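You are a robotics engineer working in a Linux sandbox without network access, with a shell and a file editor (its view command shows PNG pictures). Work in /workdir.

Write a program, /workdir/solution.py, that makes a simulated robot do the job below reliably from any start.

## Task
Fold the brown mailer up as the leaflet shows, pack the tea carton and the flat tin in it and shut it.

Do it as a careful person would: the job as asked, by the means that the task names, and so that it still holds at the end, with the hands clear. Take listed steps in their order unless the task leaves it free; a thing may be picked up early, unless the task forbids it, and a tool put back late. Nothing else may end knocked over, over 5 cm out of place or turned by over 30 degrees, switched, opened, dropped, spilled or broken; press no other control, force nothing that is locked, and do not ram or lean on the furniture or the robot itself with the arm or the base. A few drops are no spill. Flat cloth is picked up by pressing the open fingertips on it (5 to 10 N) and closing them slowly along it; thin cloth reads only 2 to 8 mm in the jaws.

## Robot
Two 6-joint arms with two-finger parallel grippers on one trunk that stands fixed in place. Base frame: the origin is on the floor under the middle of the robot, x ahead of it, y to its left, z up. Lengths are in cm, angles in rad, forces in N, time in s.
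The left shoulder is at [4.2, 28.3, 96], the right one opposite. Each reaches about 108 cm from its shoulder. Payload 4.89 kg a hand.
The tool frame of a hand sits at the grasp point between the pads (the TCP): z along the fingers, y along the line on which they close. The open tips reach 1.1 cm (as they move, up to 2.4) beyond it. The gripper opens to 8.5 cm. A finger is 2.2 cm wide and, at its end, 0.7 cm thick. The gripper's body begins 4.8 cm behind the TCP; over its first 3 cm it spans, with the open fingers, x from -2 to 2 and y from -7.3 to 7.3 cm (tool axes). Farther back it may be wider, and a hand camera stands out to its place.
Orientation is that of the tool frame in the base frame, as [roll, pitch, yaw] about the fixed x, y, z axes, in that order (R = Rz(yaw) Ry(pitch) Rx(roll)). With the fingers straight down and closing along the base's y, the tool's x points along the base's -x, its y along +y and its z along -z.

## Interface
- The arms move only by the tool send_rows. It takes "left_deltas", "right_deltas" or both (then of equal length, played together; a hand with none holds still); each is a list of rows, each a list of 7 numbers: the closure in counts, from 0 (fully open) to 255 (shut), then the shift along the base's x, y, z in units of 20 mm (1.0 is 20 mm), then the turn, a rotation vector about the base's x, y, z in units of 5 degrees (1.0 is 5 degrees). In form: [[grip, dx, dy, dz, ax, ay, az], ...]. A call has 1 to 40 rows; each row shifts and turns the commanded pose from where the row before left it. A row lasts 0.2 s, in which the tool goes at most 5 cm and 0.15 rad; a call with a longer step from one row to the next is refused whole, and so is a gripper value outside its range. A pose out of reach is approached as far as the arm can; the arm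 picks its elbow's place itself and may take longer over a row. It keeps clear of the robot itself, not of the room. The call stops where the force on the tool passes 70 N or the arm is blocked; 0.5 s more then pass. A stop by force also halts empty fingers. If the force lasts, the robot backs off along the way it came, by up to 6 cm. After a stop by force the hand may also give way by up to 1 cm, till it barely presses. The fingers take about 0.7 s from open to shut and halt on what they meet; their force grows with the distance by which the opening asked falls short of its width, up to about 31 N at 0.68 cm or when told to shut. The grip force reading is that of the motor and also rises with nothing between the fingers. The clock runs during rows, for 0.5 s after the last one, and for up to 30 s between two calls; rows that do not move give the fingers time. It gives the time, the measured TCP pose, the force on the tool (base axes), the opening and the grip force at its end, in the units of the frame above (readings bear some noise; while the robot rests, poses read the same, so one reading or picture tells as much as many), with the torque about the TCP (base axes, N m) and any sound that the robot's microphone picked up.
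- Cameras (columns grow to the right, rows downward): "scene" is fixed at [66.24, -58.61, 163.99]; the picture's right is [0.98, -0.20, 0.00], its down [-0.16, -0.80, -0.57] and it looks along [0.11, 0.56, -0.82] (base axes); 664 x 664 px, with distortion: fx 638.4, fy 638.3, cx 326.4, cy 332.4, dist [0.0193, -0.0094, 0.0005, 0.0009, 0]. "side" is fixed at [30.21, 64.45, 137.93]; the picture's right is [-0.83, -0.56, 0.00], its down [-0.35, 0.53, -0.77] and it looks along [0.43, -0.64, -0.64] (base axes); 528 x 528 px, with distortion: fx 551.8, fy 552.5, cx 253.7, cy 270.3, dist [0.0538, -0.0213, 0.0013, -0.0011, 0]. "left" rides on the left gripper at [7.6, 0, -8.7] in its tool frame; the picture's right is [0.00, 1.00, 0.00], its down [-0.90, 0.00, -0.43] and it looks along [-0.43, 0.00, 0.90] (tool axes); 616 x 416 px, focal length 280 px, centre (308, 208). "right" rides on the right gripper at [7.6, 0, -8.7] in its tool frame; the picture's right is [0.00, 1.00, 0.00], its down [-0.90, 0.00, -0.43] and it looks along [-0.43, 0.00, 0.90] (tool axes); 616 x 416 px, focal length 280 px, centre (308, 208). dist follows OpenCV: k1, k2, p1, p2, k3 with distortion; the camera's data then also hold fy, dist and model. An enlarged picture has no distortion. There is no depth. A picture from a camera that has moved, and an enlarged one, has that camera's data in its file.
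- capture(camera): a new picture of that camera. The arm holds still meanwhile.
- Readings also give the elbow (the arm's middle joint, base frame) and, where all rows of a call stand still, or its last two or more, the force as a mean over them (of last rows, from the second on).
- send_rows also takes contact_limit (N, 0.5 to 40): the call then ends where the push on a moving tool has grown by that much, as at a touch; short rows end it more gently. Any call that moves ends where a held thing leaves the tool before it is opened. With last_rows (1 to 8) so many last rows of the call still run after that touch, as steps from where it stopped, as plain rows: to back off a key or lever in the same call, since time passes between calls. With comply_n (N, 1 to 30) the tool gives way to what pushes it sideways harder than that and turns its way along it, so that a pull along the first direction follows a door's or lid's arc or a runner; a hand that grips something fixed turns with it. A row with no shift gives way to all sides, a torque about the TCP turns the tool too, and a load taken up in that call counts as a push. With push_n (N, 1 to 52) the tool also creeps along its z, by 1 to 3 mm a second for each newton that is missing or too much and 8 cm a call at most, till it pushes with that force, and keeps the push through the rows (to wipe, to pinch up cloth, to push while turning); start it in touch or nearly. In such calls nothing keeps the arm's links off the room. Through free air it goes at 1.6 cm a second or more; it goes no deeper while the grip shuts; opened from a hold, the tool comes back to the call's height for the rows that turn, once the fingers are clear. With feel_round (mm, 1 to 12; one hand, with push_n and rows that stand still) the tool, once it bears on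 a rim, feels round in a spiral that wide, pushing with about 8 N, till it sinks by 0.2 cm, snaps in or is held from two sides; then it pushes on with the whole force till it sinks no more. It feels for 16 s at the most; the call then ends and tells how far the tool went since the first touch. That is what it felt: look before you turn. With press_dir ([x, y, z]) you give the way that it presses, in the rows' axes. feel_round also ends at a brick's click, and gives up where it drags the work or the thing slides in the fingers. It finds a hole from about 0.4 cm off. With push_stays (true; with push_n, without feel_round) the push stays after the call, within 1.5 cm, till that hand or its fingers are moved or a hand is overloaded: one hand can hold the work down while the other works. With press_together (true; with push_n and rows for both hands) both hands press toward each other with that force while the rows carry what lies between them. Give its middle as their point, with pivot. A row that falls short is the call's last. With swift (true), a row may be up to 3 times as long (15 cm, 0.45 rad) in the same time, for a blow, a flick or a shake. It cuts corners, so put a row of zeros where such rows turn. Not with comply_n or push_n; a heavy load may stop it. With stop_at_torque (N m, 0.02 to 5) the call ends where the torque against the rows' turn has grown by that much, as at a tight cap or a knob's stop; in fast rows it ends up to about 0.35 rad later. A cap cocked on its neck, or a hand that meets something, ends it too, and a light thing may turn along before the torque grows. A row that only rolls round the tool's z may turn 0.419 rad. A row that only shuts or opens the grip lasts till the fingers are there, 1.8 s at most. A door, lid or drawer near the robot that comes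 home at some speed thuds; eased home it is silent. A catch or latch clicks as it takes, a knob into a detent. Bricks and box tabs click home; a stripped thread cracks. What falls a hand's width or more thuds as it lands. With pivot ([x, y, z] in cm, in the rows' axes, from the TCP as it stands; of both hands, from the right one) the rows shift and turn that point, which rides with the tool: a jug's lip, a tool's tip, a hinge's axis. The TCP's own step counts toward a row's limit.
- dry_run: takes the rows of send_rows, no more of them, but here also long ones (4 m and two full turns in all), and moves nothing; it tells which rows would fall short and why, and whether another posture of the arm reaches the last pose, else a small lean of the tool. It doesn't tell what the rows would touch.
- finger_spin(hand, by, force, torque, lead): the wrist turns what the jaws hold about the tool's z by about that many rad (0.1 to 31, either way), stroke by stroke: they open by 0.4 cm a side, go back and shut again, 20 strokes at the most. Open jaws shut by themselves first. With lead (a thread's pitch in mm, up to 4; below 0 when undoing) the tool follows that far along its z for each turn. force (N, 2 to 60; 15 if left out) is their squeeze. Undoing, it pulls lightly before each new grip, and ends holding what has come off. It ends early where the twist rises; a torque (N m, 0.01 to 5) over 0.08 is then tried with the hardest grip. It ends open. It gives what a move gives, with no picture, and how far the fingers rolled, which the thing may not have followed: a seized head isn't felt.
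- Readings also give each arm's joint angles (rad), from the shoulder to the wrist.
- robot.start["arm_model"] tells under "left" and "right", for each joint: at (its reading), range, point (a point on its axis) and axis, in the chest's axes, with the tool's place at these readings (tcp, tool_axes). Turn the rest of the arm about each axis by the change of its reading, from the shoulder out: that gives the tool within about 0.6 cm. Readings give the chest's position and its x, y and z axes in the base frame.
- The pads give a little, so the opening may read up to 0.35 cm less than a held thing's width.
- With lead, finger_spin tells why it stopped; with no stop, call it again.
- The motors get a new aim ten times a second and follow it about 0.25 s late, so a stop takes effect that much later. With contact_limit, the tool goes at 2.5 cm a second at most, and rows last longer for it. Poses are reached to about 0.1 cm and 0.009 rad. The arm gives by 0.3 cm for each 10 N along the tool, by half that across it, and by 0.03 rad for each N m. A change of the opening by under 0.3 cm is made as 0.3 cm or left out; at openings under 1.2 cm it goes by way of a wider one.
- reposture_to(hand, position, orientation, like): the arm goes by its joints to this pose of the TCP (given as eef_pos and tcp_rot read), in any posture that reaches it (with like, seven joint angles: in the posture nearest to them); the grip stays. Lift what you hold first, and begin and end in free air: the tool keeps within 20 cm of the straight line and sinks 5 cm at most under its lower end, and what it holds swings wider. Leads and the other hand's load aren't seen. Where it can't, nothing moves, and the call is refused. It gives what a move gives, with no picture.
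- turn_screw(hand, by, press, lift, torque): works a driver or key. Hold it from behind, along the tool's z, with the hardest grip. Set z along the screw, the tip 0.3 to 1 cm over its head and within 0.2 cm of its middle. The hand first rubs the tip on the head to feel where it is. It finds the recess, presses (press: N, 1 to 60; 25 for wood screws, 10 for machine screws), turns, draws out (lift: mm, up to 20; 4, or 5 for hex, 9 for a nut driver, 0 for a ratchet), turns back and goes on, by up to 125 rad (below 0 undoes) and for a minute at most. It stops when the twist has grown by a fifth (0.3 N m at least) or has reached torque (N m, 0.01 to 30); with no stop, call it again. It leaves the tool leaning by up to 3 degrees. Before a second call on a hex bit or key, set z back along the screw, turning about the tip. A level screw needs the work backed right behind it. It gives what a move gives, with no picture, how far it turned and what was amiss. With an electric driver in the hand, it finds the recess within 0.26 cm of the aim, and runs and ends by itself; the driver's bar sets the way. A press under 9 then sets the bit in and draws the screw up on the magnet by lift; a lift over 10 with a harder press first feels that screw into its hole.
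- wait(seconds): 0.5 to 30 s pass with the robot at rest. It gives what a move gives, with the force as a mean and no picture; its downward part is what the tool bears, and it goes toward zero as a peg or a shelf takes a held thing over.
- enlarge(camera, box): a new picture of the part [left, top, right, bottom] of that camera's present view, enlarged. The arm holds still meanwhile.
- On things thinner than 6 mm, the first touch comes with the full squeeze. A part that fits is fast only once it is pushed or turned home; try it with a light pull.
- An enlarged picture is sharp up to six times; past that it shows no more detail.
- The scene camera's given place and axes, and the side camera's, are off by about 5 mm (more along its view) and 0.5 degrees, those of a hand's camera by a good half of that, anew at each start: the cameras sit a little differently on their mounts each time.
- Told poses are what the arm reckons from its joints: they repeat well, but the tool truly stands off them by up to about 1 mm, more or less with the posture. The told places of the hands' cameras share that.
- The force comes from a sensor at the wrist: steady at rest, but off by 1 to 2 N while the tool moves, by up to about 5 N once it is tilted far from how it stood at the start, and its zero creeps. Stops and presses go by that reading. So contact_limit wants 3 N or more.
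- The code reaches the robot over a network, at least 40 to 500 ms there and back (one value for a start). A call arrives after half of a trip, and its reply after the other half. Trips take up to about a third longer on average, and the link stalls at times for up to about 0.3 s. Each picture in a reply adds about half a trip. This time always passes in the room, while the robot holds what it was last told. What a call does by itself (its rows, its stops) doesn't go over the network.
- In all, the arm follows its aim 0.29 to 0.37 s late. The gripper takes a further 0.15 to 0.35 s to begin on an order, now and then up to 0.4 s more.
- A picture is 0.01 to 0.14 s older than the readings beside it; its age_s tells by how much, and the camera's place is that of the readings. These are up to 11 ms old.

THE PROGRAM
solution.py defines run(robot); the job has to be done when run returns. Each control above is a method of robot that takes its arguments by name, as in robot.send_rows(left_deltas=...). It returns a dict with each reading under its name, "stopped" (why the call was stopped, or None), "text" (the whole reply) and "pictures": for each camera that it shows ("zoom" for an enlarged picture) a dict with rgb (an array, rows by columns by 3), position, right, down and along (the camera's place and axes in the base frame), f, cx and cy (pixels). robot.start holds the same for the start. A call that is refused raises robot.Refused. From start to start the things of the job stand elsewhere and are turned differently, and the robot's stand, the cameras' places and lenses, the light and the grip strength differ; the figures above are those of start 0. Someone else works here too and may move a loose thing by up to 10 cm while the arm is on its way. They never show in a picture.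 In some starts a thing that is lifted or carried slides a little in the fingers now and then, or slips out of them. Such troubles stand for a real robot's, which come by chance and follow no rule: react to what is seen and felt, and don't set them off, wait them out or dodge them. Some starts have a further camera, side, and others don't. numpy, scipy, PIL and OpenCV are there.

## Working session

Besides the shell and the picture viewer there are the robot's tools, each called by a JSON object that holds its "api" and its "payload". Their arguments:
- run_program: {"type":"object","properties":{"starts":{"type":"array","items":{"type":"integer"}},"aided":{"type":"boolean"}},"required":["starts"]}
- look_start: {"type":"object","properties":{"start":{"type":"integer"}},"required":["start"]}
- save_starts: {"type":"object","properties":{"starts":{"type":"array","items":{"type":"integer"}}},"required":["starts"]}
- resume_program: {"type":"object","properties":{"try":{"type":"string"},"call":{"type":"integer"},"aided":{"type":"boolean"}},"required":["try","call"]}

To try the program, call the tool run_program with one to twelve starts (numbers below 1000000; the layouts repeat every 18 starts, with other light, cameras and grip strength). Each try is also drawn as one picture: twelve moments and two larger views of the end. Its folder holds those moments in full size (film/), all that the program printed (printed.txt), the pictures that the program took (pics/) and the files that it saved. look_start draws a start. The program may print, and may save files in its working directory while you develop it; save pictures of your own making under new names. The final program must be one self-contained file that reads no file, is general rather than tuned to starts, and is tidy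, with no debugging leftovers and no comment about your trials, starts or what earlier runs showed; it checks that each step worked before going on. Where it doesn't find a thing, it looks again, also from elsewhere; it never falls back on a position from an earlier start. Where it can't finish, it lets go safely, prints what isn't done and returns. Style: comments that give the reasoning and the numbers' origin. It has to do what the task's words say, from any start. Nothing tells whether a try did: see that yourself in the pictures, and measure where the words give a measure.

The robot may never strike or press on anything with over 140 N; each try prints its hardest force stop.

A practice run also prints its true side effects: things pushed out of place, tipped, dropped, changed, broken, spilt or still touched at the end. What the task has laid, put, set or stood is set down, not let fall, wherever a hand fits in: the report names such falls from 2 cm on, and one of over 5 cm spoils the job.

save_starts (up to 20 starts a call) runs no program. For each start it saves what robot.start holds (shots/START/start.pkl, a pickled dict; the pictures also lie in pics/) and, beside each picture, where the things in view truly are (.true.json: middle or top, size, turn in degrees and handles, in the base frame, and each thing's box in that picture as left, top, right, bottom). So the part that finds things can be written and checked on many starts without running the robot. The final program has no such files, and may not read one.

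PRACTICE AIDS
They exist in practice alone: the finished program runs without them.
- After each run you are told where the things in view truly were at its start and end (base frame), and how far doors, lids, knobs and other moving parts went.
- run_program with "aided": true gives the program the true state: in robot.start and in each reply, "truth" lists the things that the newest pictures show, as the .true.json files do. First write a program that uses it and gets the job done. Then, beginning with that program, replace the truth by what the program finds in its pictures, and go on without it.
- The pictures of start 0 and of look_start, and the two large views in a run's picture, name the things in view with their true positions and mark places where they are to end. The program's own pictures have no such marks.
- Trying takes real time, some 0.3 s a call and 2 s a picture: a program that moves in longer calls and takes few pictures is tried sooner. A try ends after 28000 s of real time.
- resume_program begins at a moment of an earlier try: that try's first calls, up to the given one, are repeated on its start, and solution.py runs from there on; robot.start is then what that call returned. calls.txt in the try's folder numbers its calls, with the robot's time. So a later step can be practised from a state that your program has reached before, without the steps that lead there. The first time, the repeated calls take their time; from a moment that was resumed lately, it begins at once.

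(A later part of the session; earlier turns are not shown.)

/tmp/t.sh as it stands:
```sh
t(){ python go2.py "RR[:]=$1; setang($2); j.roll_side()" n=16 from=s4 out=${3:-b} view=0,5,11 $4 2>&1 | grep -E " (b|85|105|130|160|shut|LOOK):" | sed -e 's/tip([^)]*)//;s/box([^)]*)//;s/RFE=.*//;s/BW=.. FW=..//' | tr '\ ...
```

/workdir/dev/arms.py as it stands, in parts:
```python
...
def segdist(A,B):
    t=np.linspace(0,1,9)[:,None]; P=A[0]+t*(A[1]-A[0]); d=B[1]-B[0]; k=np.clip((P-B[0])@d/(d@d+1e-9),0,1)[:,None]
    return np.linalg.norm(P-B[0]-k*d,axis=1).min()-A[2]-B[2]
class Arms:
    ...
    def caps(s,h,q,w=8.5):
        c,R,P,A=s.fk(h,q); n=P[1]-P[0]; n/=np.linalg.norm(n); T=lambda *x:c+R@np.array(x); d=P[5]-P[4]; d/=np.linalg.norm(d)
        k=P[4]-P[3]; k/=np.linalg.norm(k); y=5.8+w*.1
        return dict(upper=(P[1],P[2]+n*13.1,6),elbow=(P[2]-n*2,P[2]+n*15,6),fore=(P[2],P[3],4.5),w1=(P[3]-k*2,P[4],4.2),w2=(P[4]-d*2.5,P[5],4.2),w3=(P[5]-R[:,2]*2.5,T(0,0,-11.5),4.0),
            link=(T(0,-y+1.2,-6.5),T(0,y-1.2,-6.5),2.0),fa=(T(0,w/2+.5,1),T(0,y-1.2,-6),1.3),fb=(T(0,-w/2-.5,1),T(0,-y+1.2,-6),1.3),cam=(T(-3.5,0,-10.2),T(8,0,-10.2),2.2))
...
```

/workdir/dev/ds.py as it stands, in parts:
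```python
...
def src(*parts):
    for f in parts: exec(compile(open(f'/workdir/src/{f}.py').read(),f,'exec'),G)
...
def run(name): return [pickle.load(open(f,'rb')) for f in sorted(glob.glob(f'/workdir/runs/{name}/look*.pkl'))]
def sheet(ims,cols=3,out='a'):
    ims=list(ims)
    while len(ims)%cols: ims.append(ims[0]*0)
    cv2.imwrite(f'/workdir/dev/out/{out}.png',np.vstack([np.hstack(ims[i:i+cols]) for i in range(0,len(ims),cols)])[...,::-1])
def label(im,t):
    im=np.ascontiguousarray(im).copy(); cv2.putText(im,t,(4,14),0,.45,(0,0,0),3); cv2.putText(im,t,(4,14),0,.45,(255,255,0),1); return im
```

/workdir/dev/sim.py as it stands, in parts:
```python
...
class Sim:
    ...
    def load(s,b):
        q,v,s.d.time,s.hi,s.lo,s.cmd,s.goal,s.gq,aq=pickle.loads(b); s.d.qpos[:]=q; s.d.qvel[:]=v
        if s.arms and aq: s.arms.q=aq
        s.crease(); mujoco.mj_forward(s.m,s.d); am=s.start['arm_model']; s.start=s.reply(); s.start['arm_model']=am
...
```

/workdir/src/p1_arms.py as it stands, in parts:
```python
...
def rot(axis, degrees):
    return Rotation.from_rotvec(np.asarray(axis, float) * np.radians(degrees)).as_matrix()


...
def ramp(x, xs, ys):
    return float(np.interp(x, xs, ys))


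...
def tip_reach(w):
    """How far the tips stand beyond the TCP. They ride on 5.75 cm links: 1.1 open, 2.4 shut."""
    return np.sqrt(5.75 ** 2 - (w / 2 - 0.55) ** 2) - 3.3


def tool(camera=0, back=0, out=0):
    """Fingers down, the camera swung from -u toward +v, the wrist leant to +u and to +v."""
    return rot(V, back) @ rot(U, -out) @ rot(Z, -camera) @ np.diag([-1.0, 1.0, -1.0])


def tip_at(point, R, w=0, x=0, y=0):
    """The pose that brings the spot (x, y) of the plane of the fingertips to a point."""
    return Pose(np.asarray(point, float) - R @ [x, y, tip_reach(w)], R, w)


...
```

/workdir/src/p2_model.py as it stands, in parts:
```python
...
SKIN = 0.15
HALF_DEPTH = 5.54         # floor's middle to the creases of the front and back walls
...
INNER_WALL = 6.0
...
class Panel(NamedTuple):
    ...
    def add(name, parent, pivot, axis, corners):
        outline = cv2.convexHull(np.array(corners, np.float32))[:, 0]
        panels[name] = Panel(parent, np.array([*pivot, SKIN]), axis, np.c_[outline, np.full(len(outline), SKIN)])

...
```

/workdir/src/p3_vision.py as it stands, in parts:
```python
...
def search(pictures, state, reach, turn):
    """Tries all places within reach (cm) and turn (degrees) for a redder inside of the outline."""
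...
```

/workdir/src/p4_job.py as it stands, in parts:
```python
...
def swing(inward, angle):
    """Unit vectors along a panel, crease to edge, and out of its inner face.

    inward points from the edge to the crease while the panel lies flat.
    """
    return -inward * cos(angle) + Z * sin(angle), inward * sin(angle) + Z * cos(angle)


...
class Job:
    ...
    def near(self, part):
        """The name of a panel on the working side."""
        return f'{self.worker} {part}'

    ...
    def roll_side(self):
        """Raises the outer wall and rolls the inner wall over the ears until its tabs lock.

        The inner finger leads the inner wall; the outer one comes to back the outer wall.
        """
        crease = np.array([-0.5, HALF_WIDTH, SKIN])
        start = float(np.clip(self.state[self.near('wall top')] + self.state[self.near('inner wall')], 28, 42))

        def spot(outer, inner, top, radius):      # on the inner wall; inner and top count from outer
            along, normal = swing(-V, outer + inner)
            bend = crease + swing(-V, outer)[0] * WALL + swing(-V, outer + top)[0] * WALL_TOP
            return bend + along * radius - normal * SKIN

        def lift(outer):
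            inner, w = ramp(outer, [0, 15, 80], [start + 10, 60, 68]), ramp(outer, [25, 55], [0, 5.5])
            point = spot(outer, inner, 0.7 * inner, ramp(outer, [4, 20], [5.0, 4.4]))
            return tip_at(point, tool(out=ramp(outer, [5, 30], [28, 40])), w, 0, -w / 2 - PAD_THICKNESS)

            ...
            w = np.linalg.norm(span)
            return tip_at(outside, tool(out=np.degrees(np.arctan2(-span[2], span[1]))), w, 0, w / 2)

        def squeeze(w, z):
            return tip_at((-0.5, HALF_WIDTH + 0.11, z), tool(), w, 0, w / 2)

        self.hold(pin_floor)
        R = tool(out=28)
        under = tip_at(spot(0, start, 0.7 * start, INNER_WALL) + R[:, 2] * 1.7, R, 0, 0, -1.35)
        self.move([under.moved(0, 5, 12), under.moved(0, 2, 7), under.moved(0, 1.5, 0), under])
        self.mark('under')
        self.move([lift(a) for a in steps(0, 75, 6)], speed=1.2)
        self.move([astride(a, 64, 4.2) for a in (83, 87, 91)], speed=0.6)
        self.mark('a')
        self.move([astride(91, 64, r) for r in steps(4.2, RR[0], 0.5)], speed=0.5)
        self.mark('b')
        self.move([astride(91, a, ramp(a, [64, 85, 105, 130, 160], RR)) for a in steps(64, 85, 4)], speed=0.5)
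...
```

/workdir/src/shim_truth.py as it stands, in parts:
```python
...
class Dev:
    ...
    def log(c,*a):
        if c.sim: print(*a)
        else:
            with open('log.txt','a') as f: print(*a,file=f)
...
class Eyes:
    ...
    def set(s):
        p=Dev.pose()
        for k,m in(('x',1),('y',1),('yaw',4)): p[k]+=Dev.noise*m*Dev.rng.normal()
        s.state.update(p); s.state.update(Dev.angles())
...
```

View /workdir/dev/out/a.png

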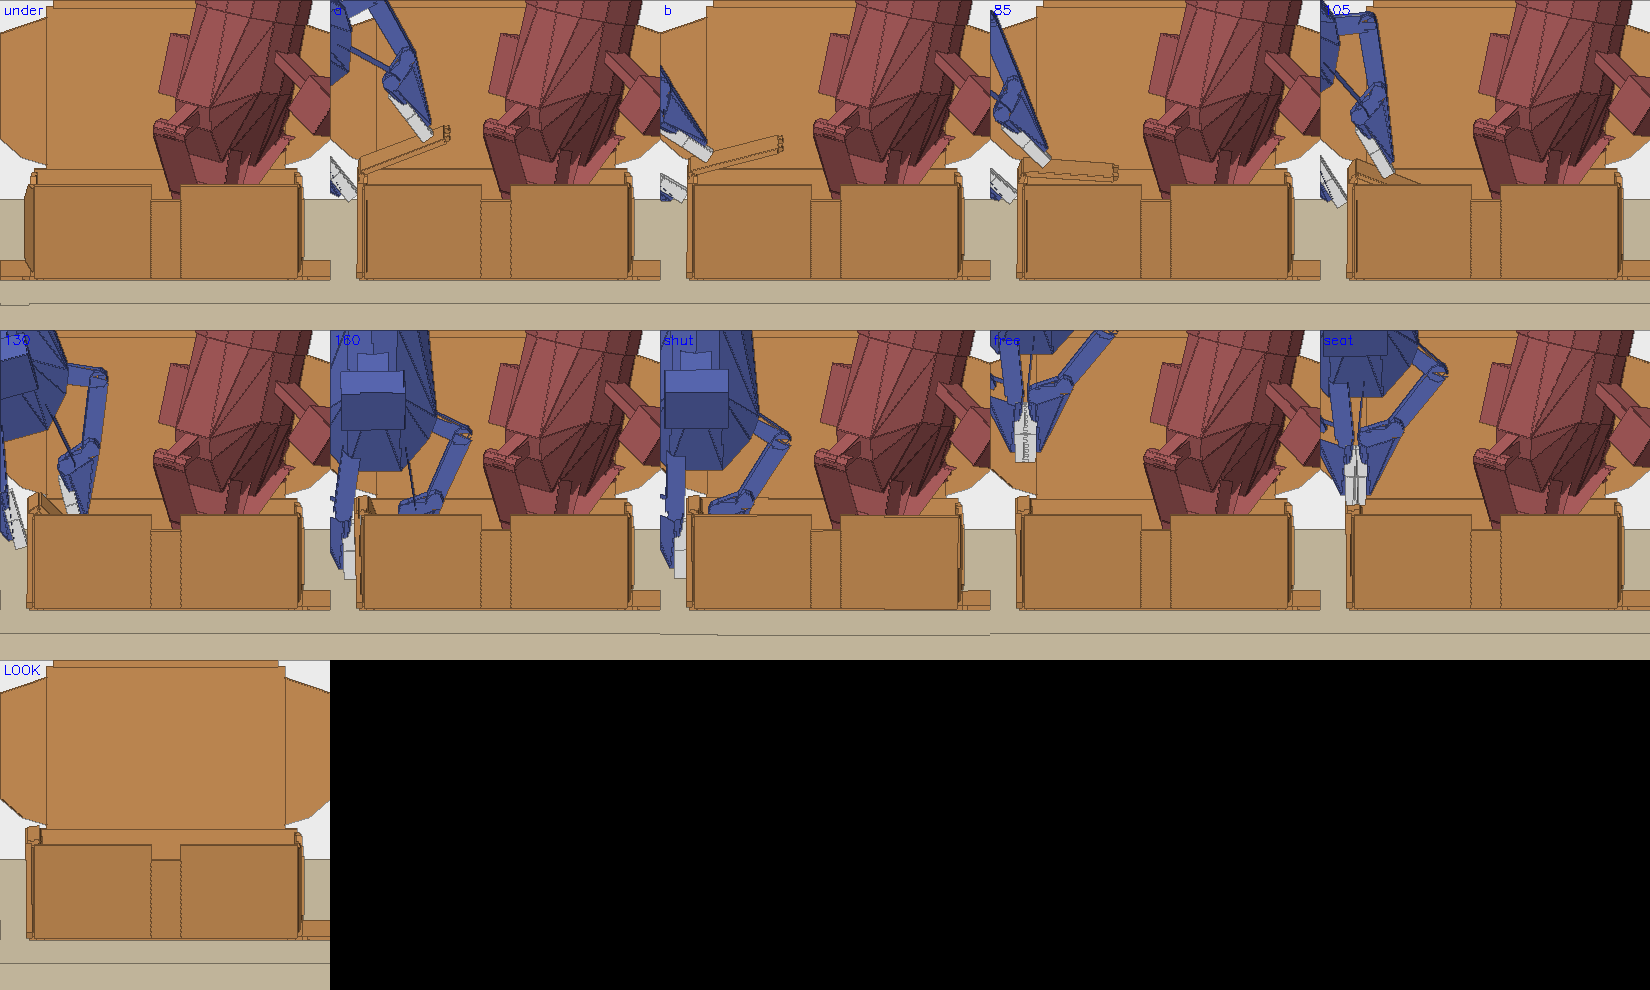

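```bash
cd /workdir/dev; python - <<'E'
s=open('../src/p4_job.py').read()
s=s.replace("""        start = float(np.clip(self.state[self.near('wall top')] + self.state[self.near('inner wall')], 28, 42))
""","""        first = self.state[self.near('wall top')]
        start = first + self.state[self.near('inner wall')]
""").replace("spot(0, start, 0.7 * start, INNER_WALL)","spot(0, start, first, INNER_WALL)")
s=s.replace("point = spot(outer, inner, 0.7 * inner, ramp","point = spot(outer, inner, first + 0.5 * (inner - start), ramp")
open('../src/p4_job.py','w').write(s)
E
. /tmp/t.sh; R="[.8,.8,1.2,2.2,5]"; (t $R LWT=0,LIW=36 a con=1;  t $R LWT=25,LIW=9; t $R LWT=20,LIW=3 ) > /tmp/a & (t $R LWT=0,LIW=31 c; t $R LWT=0,LIW=41 d; t $R LWT=0,LIW=24 e) > /tmp/b; wait; cat /tmp/a /tmp/b
```

```text
217 b:  w2.44 F(0.0 1.7 5.5) H38   LWT=8 LIW=67 |219 85:  w2.39 F(0.1 2.3 8.6) H38   LWT=17 LIW=75 |220 105:  w2.59 F(0.0 2.4 7.5) H38   LWT=37 LIW=75 |222 130:  w2.88 F(0.1 2.0 5.8) H38   LWT=59 LIW=75 |224 160:  w2.65 F(-0.0 3.6 4.1) H38   LWT=83 LIW=79 |230 shut:  w1.24 F(-0.6 -1.4 -2.0) H7   LWT=83 LIW=93 |244 LOOK:  w0.00 F(0.0 0.0 -0.0) H0   |

217 b:  w2.37 F(0.1 2.2 4.2) H38   LWT=44 LIW=15 |218 85:  w2.39 F(0.2 2.2 7.5) H38   LWT=57 LIW=18 |220 105:  w2.56 F(0.0 2.9 6.2) H38   LWT=79 LIW=20 |222 130:  w2.88 F(0.1 2.1 7.7) H38   LWT=97 LIW=30 |224 160:  w2.64 F(0.0 2.3 3.9) H38   LWT=96 LIW=64 |229 shut:  w1.34 F(-0.4 -2.8 -2.5) H7   LWT=83 LIW=92 RBE=87|244 LOOK:  w0.00 F(0.0 0.0 -0.0) H0   LWT=83 LIW=94 RBE=87|

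217 b:  w2.37 F(0.0 2.0 5.8) H38   LWT=46 LIW=9 |219 85:  w2.41 F(0.2 1.9 8.8) H38   LWT=60 LIW=10 |220 105:  w2.53 F(0.1 2.9 6.3) H38   LWT=85 LIW=11 |222 130:  w2.88 F(0.0 1.9 8.5) H38   LWT=97 LIW=28 |224 160:  w2.64 F(0.0 2.2 4.0) H38   LWT=97 LIW=64 |230 shut:  w1.36 F(-0.5 -2.8 -2.5) H7   LWT=84 LIW=92 RBE=87|244 LOOK:  w0.00 F(0.0 0.0 -0.0) H0   LWT=83 LIW=94 RBE=87|

217 b:  w2.45 F(-0.0 1.5 6.6) H38   LWT=10 LIW=63 |219 85:  w2.42 F(0.1 1.8 9.9) H38   LWT=19 LIW=70 |220 105:  w2.58 F(0.1 2.5 7.1) H38   LWT=47 LIW=64 |222 130:  w2.87 F(0.1 2.1 5.8) H38   LWT=69 LIW=65 |224 160:  w2.65 F(-0.0 3.3 4.1) H38   LWT=92 LIW=69 |230 shut:  w1.23 F(-0.7 -1.6 -2.5) H7   LWT=83 LIW=94 |244 LOOK:  w0.00 F(0.0 0.0 -0.0) H0   |

216 b:  w2.28 F(-0.0 0.2 0.1) H38   LFE=87 LBE=88 LIW=41 |218 85:  w2.31 F(-0.0 0.2 0.1) H38   LFE=87 LBE=88 LIW=41 |220 105:  w2.52 F(-0.1 0.1 0.0) H38   LFE=88 LBE=88 LIW=41 |222 130:  w2.79 F(-0.1 0.2 0.0) H38   LFE=88 LBE=88 LIW=41 |224 160:  w2.55 F(-0.1 0.2 0.1) H38   LFE=87 LBE=88 LIW=41 |229 shut:  w0.30 F(0.2 0.0 0.0) H6   LIW=41 RBE=87|244 LOOK:  w0.00 F(0.0 0.0 -0.0) H0   LFE=85 LBE=88 LIW=41 |

217 b:  w2.45 F(0.0 1.3 8.1) H38   LWT=12 LIW=58 |219 85:  w2.44 F(0.2 1.5 10.7) H38   LWT=21 LIW=67 |220 105:  w2.58 F(0.1 2.5 6.9) H38   LWT=51 LIW=59 |222 130:  w2.87 F(0.1 2.1 5.8) H38   LWT=73 LIW=61 |224 160:  w2.64 F(0.0 2.8 3.9) H38   LWT=95 LIW=66 |230 shut:  w1.22 F(-0.6 -1.5 -2.6) H7   LWT=83 LIW=94 |244 LOOK:  w0.00 F(0.0 0.0 -0.0) H0   |
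```

```bash
cd /workdir/dev; grep -h MOVED ../runs/*/log.txt | head; cat > r1.py <<'E'
from ds import *; globals().update(G); import json; from arms import Arms as K
for n in range(18):
    st=pickle.load(open(f'/workdir/shots/{n}/start.pkl','rb')); T={}
    for f in glob.glob(f'/workdir/shots/{n}/pics/*.true.json'):
        for t in json.load(open(f))['things']: T[t['name']]=t
    k=K(st); line=f'{n:2d}'
    for nm,h,s,off,lean in(('tea carton','left',1,3.2,17),('flat tin','right',-1,0,4)):
        if nm not in T: line+=' --'; continue
        t=T[nm]; c=np.array(t['centre']); line+=f" | {nm[:3]} ({c[0]:.0f},{c[1]:.0f}) "
        for e in(1,-1):
            ax=rot(Z,t['yaw']+(90 if t['size'][0]<t['size'][1] else 0))[:,0]*e; cam=np.degrees(np.arctan2(ax[1],-ax[0]))
            q=k.M[h]['at'].copy(); bad=set()
            for f,z in [(f,12) for f in np.linspace(0,1,9)]+[(1,7),(1,0)]:
                R=tool(cam*f)@rot(V,-lean*f); p=tip_at(c+ax*off+Z*z,R,5).p
                q,ok=k.ik(h,p,R,q); r=k.M[h]['rng']
                if not ok: bad.add('R')
                bad|={str(i) for i in np.where((q<r[:,0]+.03)|(q>r[:,1]-.03))[0]}
            C=k.caps(h,q); from arms import segdist
            d=min(segdist(C[b],C[a]) for a in('upper','fore','elbow') for b in('w3','cam','link'))
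            line+=f"[c{cam*s:4.0f} el{q[2]:.2f} j6{q[5]:5.2f} d{d:.0f} {''.join(bad)}]"
    print(line)
print(k.M['left']['rng'])
E
python r1.py; grep -A3 -B3 "grip" ../runs/020_start31/log.txt | cut -c1-220 | head -20; grep -n -i "short\|reach" ../runs/020_start31/calls.txt | head
```

```text
   MOVED brown mailer (array([43.9,  2.9, 74.2]), 207.7, np.float64(16.820585602172116)) [45.9  2.4 74.2] 211.0 [18. 16.]
   MOVED flat tin (array([48.2, -4.7, 75.2]), 496.3, np.float64(15.724191553145104)) [46.3 -1.9 75.2] 499.2 [14. 19.]
   MOVED brown mailer (array([47.9, -5. , 74.1]), 496.3, np.float64(16.72089112457826)) [45.8 -2.2 74.1] 499.2 [15. 19.]
   MOVED brown mailer (array([54.4, -2. , 74.2]), 187.4, np.float64(16.78853477823482)) [56.8 -2.7 75.2] 190.0 [18. 16.]
 0 | tea (76,32) [c  66 el1.67 j6-1.35 d11 ][c-114 el1.23 j6 2.09 d8 ] | fla (73,-36) [c  30 el1.69 j6-0.66 d10 ][c-150 el1.58 j6 2.52 d9 ]
 1 | tea (61,35) [c 139 el1.76 j6-2.66 d10 ][c -41 el2.21 j6 0.71 d8 ] | fla (60,-31) [c -41 el2.05 j6 0.70 d9 ][c 139 el1.98 j6-2.49 d10 ]
 2 | tea (42,28) [c  47 el2.74 j6-1.06 d11 ][c-133 el2.18 j6 2.54 d8 ] | fla (37,-35) [c  11 el2.73 j6-0.42 d9 ][c-169 el2.62 j6 2.77 d9 ]
 3 | tea (41,25) [c  26 el2.77 j6-0.47 d10 ][c-154 el2.14 j6 2.88 d9 ] | fla (42,-42) [c  69 el2.55 j6-1.65 d10 ][c-111 el2.52 j6 1.60 d9 ]
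 4 | tea (56,32) [c-128 el1.87 j6 2.34 d8 ][c  52 el2.36 j6-1.18 d11 ] | fla (56,-33) [c  54 el2.17 j6-1.06 d10 ][c-126 el2.09 j6 2.15 d9 ]
 5 | tea (38,33) [c 147 el2.39 j6-2.83 d10 ][c -33 el2.80 j6 0.62 d8 ] | fla (42,-41) [c-163 el2.50 j6 2.53 d9 ][c  17 el2.60 j6-0.68 d10 ]
 6 | tea (54,32) [c-110 el2.00 j6 2.07 d8 ][c  70 el2.33 j6-1.53 d11 ] | fla (56,-34) [c-162 el2.10 j6 2.73 d9 ][c  18 el2.21 j6-0.44 d9 ]
 7 | tea (42,31) [c-130 el2.24 j6 2.43 d8 ][c  50 el2.76 j6-1.24 d11 ] | fla (40,-30) [c  17 el2.60 j6-0.34 d9 ][c-163 el2.49 j6 2.84 d9 ]
 8 | tea (58,32) [c-116 el1.85 j6 2.16 d8 ][c  64 el2.24 j6-1.38 d11 ] | fla (62,-36) [c -25 el2.03 j6 0.30 d9 ][c 155 el1.93 j6-2.86 d9 ]
 9 | tea (34,35) [c-101 el2.57 j6 1.91 d8 ][c  79 el2.80 j6-2.07 d11 ] | fla (38,-28) [c -84 el2.58 j6 1.54 d9 ][c  96 el2.61 j6-1.72 d10 ]
10 | tea (43,30) [c-132 el2.19 j6 2.48 d8 ][c  48 el2.74 j6-1.14 d11 ] | fla (47,-35) [c  59 el2.42 j6-1.22 d10 ][c-121 el2.36 j6 2.01 d9 ]
11 | tea (68,34) [c 148 el1.46 j6-2.76 d10 ][c -32 el2.03 j6 0.55 d8 ] | fla (63,-38) [c -90 el1.94 j6 1.44 d9 ][c  90 el1.94 j6-1.77 d10 ]
12 | tea (39,35) [c-113 el2.40 j6 2.10 d8 ][c  67 el2.74 j6-1.75 d11 ] | fla (36,-30) [c 114 el2.63 j6-2.08 d10 ][c -66 el2.64 j6 1.17 d9 ]
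13 | tea (37,27) [c-157 el2.28 j6 2.88 d9 ][c  23 el2.92 j6-0.53 d10 2] | fla (43,-38) [c-132 el2.47 j6 2.08 d9 ][c  48 el2.55 j6-1.15 d10 ]
14 | tea (62,37) [c -17 el2.26 j6 0.18 d9 ][c 163 el1.62 j6-3.02 d10 ] | fla (63,-33) [c -73 el1.94 j6 1.22 d9 ][c 107 el1.92 j6-1.98 d10 ]
15 | tea (66,35) [c -22 el2.12 j6 0.33 d9 ][c 158 el1.50 j6-2.91 d10 ] | fla (62,-36) [c  -4 el2.03 j6-0.07 d9 ][c 176 el1.92 j6-3.21 d9 5]
16 | tea (36,18) [c  -6 el2.69 j6 0.55 d8 ][c 174 el2.24 j6-2.84 d10 ] | fla (37,-38) [c 106 el2.68 j6-2.24 d10 ][c -74 el2.70 j6 1.01 d9 ]
17 | tea (40,21) [c-175 el2.14 j6 3.23 d9 5][c   5 el2.70 j6 0.16 d9 ] | fla (43,-38) [c  13 el2.57 j6-0.52 d10 ][c-167 el2.47 j6 2.67 d9 ]
[[-2.97  2.97]
 [-1.66  1.95]
 [ 0.03  2.86]
 [-1.15  4.76]
 [-2.97  2.97]
 [-3.05  3.05]]
   HEARD click, click
411 seat: tip(0.0 8.5 6.5) w0.00 F(-6.3 -0.7 22.4) H1 box(0.1 -0.2 -0.0 0.0) BW=88 FW=88 LFE=83 LBE=85 LOW=41 LIW=72 RWT=88 RIW=93
420 LOOK: tip(-0.0 16.2 27.8) w0.00 F(0.5 0.9 0.0) H0 box(0.0 0.0 0.0 0.0) BW=88 FW=88 LFE=83 LBE=85 LOW=41 LWT=32 LIW=71 RWT=88
435 grip: tip(-15.5 32.2 9.0) w5.13 F(-0.1 -0.3 0.2) H1 box(0.0 -0.1 0.0 0.0) BW=88 LFE=85 LBE=85 LIW=71 RWT=88 RIW=92 ff0 tea(-13.1 31.6 1.0 -23.0 0.0) fla(-2.4 -33.5 0.9 -42.0 0.0)
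436 lifted: tip(-15.5 32.2 11.0) w5.13 F(-0.2 0.1 -0.3) H1 box(0.0 -0.1 0.0 0.0) BW=88 LFE=85 LBE=85 LIW=71 RWT=88 RIW=92 ff0 tea(-13.1 31.6 1.0 -23.0 0.0) fla(-2.4 -33.5 0.9 -42.0 0.0)
437 high: tip(-15.7 32.2 20.0) w5.13 F(0.3 -0.3 -0.3) H1 box(0.0 -0.1 0.0 0.0) BW=88 LFE=85 LBE=85 LIW=71 RWT=88 RIW=92 ff0 tea(-13.1 31.6 1.0 -23.0 0.0) fla(-2.4 -33.5 0.9 -42.0 0.0)
441 over: tip(-0.9 3.3 20.3) w5.13 F(-0.2 0.4 -0.4) H1 box(0.0 0.0 0.0 0.0) BW=88 LFE=85 RWT=88 RIW=92 ff0 tea(-13.1 31.6 1.0 -23.0 0.0) fla(-2.4 -33.5 0.9 -42.0 0.0)
445 low: tip(0.7 3.4 11.9) w5.13 F(-0.5 -0.4 0.1) H2 box(0.0 -0.1 0.0 0.0) BW=88 L=-4 LBE=85 LIW=71 RWT=88 RIW=92 ff0 tea(-13.1 31.6 1.0 -23.0 0.0) fla(-2.4 -33.5 0.9 -42.0 0.0)
449 out: tip(-1.4 3.3 19.5) w5.72 F(-0.1 -0.6 -0.7) H1 box(0.0 -0.1 0.0 0.0) BW=88 LFE=85 RWT=88 RIW=92 ff0 tea(-13.1 31.6 1.0 -23.0 0.0) fla(-2.4 -33.5 0.9 -42.0 0.0)
454 LOOK: tip(-7.9 8.6 36.1) w0.00 F(-0.5 0.1 0.1) H1 box(0.0 0.0 0.0 0.0) BW=88 LFE=86 LBE=85 LIW=71 RWT=88 RIW=92
470 grip: tip(-2.4 33.3 0.7) w4.99 F(0.0 0.0 0.6) H0 box(-0.0 -0.1 0.0 0.0) BW=88 LWT=32 LIW=71 RWT=88 RIW=92 ff18 tea(-13.1 -31.7 1.0 -23.0 0.0) fla(-2.4 33.4 1.0 -42.0 0.0)in(0.1 -0.1 1.9)
471 lifted: tip(-2.4 33.3 2.6) w4.99 F(0.4 -0.3 -1.2) H1 box(-0.0 -0.1 0.0 0.0) BW=88 LWT=32 LIW=71 RWT=88 RIW=92 ff18 tea(-13.1 -31.7 1.0 -23.0 0.0) fla(-2.5 33.5 2.9 -42.0 0.0)in(0.1 -0.0 1.8)
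472 high: tip(-2.4 33.3 11.6) w4.99 F(0.2 -0.0 -0.7) H0 box(-0.0 -0.1 0.0 0.0) LWT=32 LIW=71 RWT=88 RIW=92 ff18 tea(-13.1 -31.7 1.0 -23.0 0.0) fla(-2.5 33.5 11.9 -42.0 0.0)in(0.1 -0.0 1.8)
475 over: tip(-0.6 -0.4 12.1) w4.99 F(-0.3 -0.3 -0.3) H0 box(-0.0 -0.1 0.0 0.0) BW=88 LFE=86 LBE=85 LIW=71 RWT=88 RIW=92 ff18 tea(-13.1 -31.7 1.0 -23.0 0.0) fla(-0.7 -0.5 12.3 -3.0 0.0)in(0.1 0.1 1.9)
```

```bash
cd /workdir/dev; cat > g0.py <<'E'
from ds import *
ims=[]
for r in (8,31,32):
    D=run(f'020_start{r}')
    print(r,[(i,d['where'],d['hand']) for i,d in enumerate(D) if d['where'][0].startswith('pack') and d['where'][-1]!='look'])
    if r!=31: ims+=[label(d['picture']['rgb'],f"{r} {d['where'][-1]}") for d in D if d['where'][0].startswith('pack') and d['where'][-1]!='look']
sheet(ims,3)
E
python g0.py
```

```text
8 [(26, ['pack_tea', 'fetch'], 'left'), (27, ['pack_tea', 'fetch'], 'left'), (28, ['pack_tea'], 'left'), (31, ['pack_tin', 'fetch'], 'right'), (32, ['pack_tin', 'fetch'], 'right'), (33, ['pack_tin'], 'right')]
31 [(26, ['pack_tea', 'fetch'], 'left'), (27, ['pack_tea', 'fetch'], 'left'), (28, ['pack_tea'], 'left'), (31, ['pack_tin', 'fetch'], 'right'), (32, ['pack_tin', 'fetch'], 'right'), (33, ['pack_tin'], 'right')]
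32 [(26, ['pack_tea', 'fetch'], 'left'), (27, ['pack_tea', 'fetch'], 'left'), (28, ['pack_tea'], 'left'), (31, ['pack_tin', 'fetch'], 'right'), (32, ['pack_tin', 'fetch'], 'right'), (33, ['pack_tin'], 'right')]
```

View /workdir/dev/out/a.png

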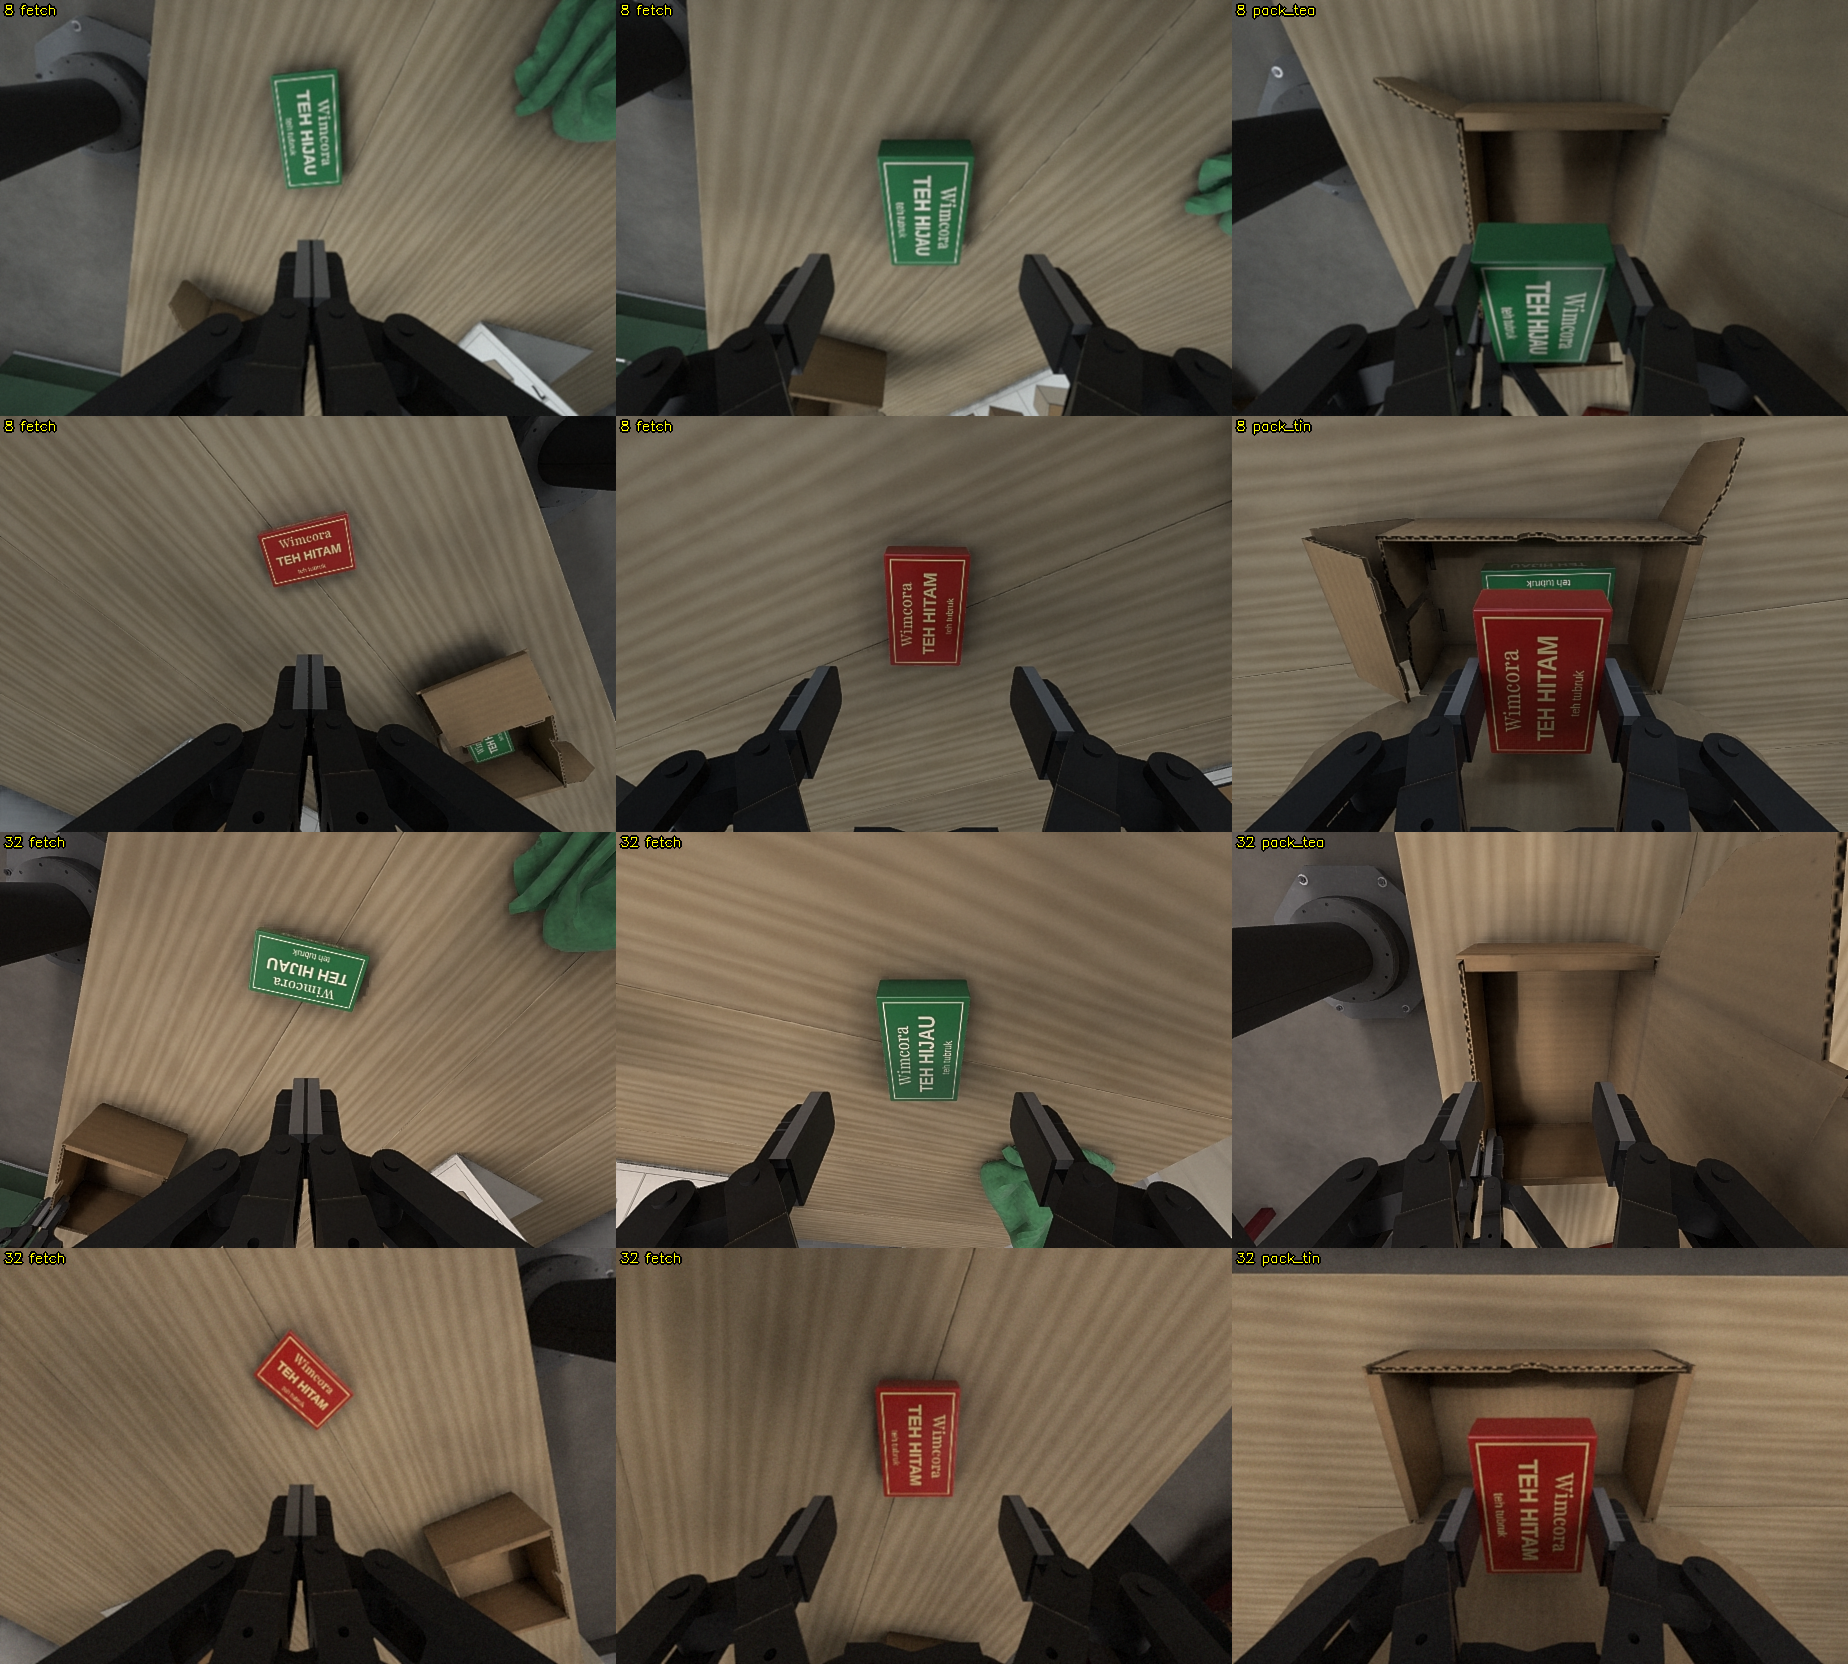

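```bash
cd /workdir/dev; cat > o1.py <<'E'
from ds import *; src('p4_job'); globals().update(G); import re
def fw(a):
    along,inner=swing(U,a); r=ramp(a,[60,90,125,162],[4.6,5.7,5.7,5.0]); return np.array([-HALF_DEPTH,2.8,SKIN])+along*r-inner*SKIN-U*1.1
def bw(a):
    along,inner=swing(-U,a); r=ramp(a,[127,162],[5.7,5]); p=tip_at(np.array([HALF_DEPTH,0,SKIN])+along*r-inner*SKIN,tool(back=20),0,1.1); return p.p+p.R[:,2]*tip_reach(0)
g=np.arange(120,165,.25)
for f in sorted(glob.glob('../runs/020*/log.txt')):
    for i,l in enumerate([l for l in open(f) if re.search(r' top 1\d\d:',l)]):
        tip=np.array(re.search(r'tip\((.*?)\)',l)[1].split(),float); F=np.array(re.search(r'F\((.*?)\)',l)[1].split(),float)
        P=np.array([(bw if i else fw)(a) for a in g]); r=g[np.argmin(np.linalg.norm((P-tip)[:,[0,2]],axis=1))]
        print('FB'[i],re.search(r'top (\d+)',l)[1],'reached',r,'true',re.search(('BW' if i else 'FW')+r'=(\d+)',l)[1],'F',round(np.linalg.norm(F)),re.findall(('BE' if i else 'FE')+r'=(-\d+)',l))
E
python o1.py | sort
```

```text
B 156 reached 145.5 true 145 F 21 ['-17', '-17']
B 156 reached 146.0 true 145 F 24 ['-17', '-17']
B 160 reached 148.75 true 149 F 23 ['-27', '-27']
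B 160 reached 150.0 true 149 F 24 ['-27', '-27']
B 161 reached 149.0 true 148 F 23 ['-25', '-25']
B 162 reached 150.0 true 150 F 23 ['-33', '-33']
F 156 reached 147.25 true 146 F 21 ['-19', '-19']
F 157 reached 149.5 true 149 F 20 ['-26', '-26']
F 158 reached 149.5 true 149 F 21 ['-27', '-27']
F 158 reached 150.25 true 150 F 23 ['-30', '-30']
F 160 reached 150.25 true 149 F 21 ['-28', '-28']
F 162 reached 152.0 true 150 F 23 ['-32', '-32']
```

```bash
cd /workdir/dev; cat > g0.py <<'E'
from ds import *
ims=[]
for r in (0,31):
    D=run(f'020_start{r}'); ims+=[label(d['picture']['rgb'],f"{r} {d['hand']}") for d in D[:6]]
sheet([cv2.resize(i,None,fx=.75,fy=.75,interpolation=cv2.INTER_AREA) for i in ims],4)
E
python g0.py; grep -h -E " (grip|high|over|low):" ../runs/019*/log.txt ../runs/020_start8/log.txt ../runs/020_start20/log.txt | sed -e 's/box.*ff/ff/' | cut -c1-170
```

```text
420 over: tip(-1.5 4.2 12.0) w5.4 F(0.9 -0.4 -0.5) H(-0.8 -1.2 0.3) box(0.0 0.0 0.2 0.0)  tea(-1.5 1.1 11.0 1.0 14.0) fla(-7.2 -31.5 0.9 24.0 0.0)
424 low: tip(0.2 4.2 3.5) w5.4 F(-0.2 -0.2 1.1) H(-0.5 -1.5 1.5) box(0.0 0.0 0.2 0.0)  tea(0.2 1.1 2.6 1.0 13.0) fla(-7.2 -31.5 0.9 24.0 0.0)
450 over: tip(0.2 -0.8 3.6) w5.0 F(0.4 0.8 0.8) H(0.4 0.4 0.0) box(0.0 0.0 0.0 0.0)  tea(0.1 1.5 1.3 1.0 0.0) fla(0.2 0.8 3.9 0.0 0.0)
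452 low: tip(0.2 -0.9 2.9) w5.0 F(-0.7 1.2 2.7) H(0.6 0.4 0.0) box(0.0 0.0 0.0 0.0)  tea(0.1 1.5 1.3 1.0 0.0) fla(0.2 0.8 3.2 0.0 0.0)
536 over: tip(6.9 0.0 21.6) w5.8 F(0.3 -0.1 0.5) H(-2.3 -2.3 -0.9) box(0.1 0.0 1.0 0.0) LWG=95 RWG=92 TF=38
452 grip: tip(-7.8 37.0 0.7) w5.31 F(0.3 -0.9 2.7) H2 ff7 tea(-5.9 34.3 1.0 26.0 0.0)in(-3.2 -0.1 2.7) fla(8.6 -32.3 0.9 -25.0 0.0)
455 high: tip(-7.8 37.0 11.7) w5.31 F(-0.1 -0.2 1.8) H1 ff7 tea(-5.9 34.3 12.0 26.0 0.0)in(-3.2 -0.1 2.7) fla(8.6 -32.3 0.9 -25.0 0.0)
458 over: tip(-1.5 3.6 11.9) w5.31 F(0.0 0.0 0.8) H2 ff8 tea(-1.5 0.4 11.2 -8.0 17.0)in(-3.2 -0.0 2.7) fla(8.6 -32.3 0.9 -25.0 0.0)
463 low: tip(0.2 3.6 3.5) w5.31 F(0.4 -0.6 2.7) H2 ff7 tea(0.2 0.4 2.8 -8.0 17.0)in(-3.2 0.0 2.7) fla(8.6 -32.3 0.9 -25.0 0.0)
492 grip: tip(8.6 32.2 0.8) w4.99 F(-0.1 -0.7 0.3) H1 ff18 tea(0.3 -0.9 1.3 -7.0 0.0) fla(8.7 32.2 1.0 -25.0 0.0)in(-0.1 -0.0 1.9)
494 high: tip(8.5 32.2 11.8) w4.99 F(-1.1 -0.6 -1.2) H2 ff18 tea(0.3 -0.9 1.3 -7.0 0.0) fla(8.7 32.2 12.0 -25.0 0.0)in(-0.1 0.0 1.9)
498 over: tip(-0.8 -0.3 12.1) w4.99 F(-0.7 0.2 -0.5) H2 ff18 tea(0.3 -0.9 1.3 -7.0 0.0) fla(-0.7 -0.3 12.3 -9.0 0.0)in(-0.1 0.0 1.9)
502 low: tip(0.3 -0.3 3.1) w4.99 F(-0.6 -0.2 1.3) H2 ff18 tea(0.3 -0.9 1.3 -7.0 0.0)in(0.2 0.6 3.9) fla(0.4 -0.3 3.2 -9.0 0.0)in(-0.1 -0.0 2.0)
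463 grip: tip(-9.1 34.7 0.8) w5.36 F(0.3 1.1 0.0) H2 ff5 tea(-6.9 32.4 1.0 43.0 0.0)in(-3.1 -0.0 2.8) fla(-11.2 -30.0 0.9 11.0 0.0)
466 high: tip(-9.1 34.8 11.8) w5.36 F(0.1 1.0 -1.0) H1 ff5 tea(-6.9 32.4 11.9 43.0 0.0)in(-3.2 -0.0 2.9) fla(-11.2 -30.0 0.9 11.0 0.0)
469 over: tip(-1.6 3.6 12.1) w5.36 F(-0.3 0.8 0.2) H1 ff6 tea(-1.6 0.5 11.0 0.0 22.0)in(-3.1 -0.0 3.1) fla(-11.2 -30.0 0.9 11.0 0.0)
474 low: tip(0.0 3.5 3.6) w5.36 F(-1.3 0.8 0.9) H2 ff5 tea(0.1 0.3 2.8 0.0 17.0)in(-3.2 0.0 2.9) fla(-11.2 -30.0 0.9 11.0 0.0)
504 grip: tip(-11.2 30.0 0.7) w5.00 F(0.5 -0.5 0.5) H0 ff21 tea(0.1 -0.7 1.3 0.0 0.0) fla(-11.2 30.0 1.0 11.0 0.0)in(-0.1 -0.0 1.8)
508 high: tip(-11.1 30.1 11.6) w5.00 F(0.2 0.1 -0.4) H1 ff21 tea(0.1 -0.7 1.3 0.0 0.0) fla(-11.1 30.1 11.9 11.0 0.0)in(-0.1 -0.0 1.8)
512 over: tip(-0.6 -0.2 12.1) w5.00 F(0.1 0.3 -0.2) H0 ff21 tea(0.1 -0.7 1.3 0.0 0.0) fla(-0.5 -0.2 12.4 -1.0 0.0)in(-0.1 0.0 1.8)
517 low: tip(0.4 -0.2 2.9) w5.00 F(-0.3 -0.5 1.0) H0 ff21 tea(0.1 -0.7 1.3 0.0 0.0)in(0.4 0.5 3.7) fla(0.5 -0.2 3.2 -1.0 0.0)in(-0.1 0.0 1.8)
```

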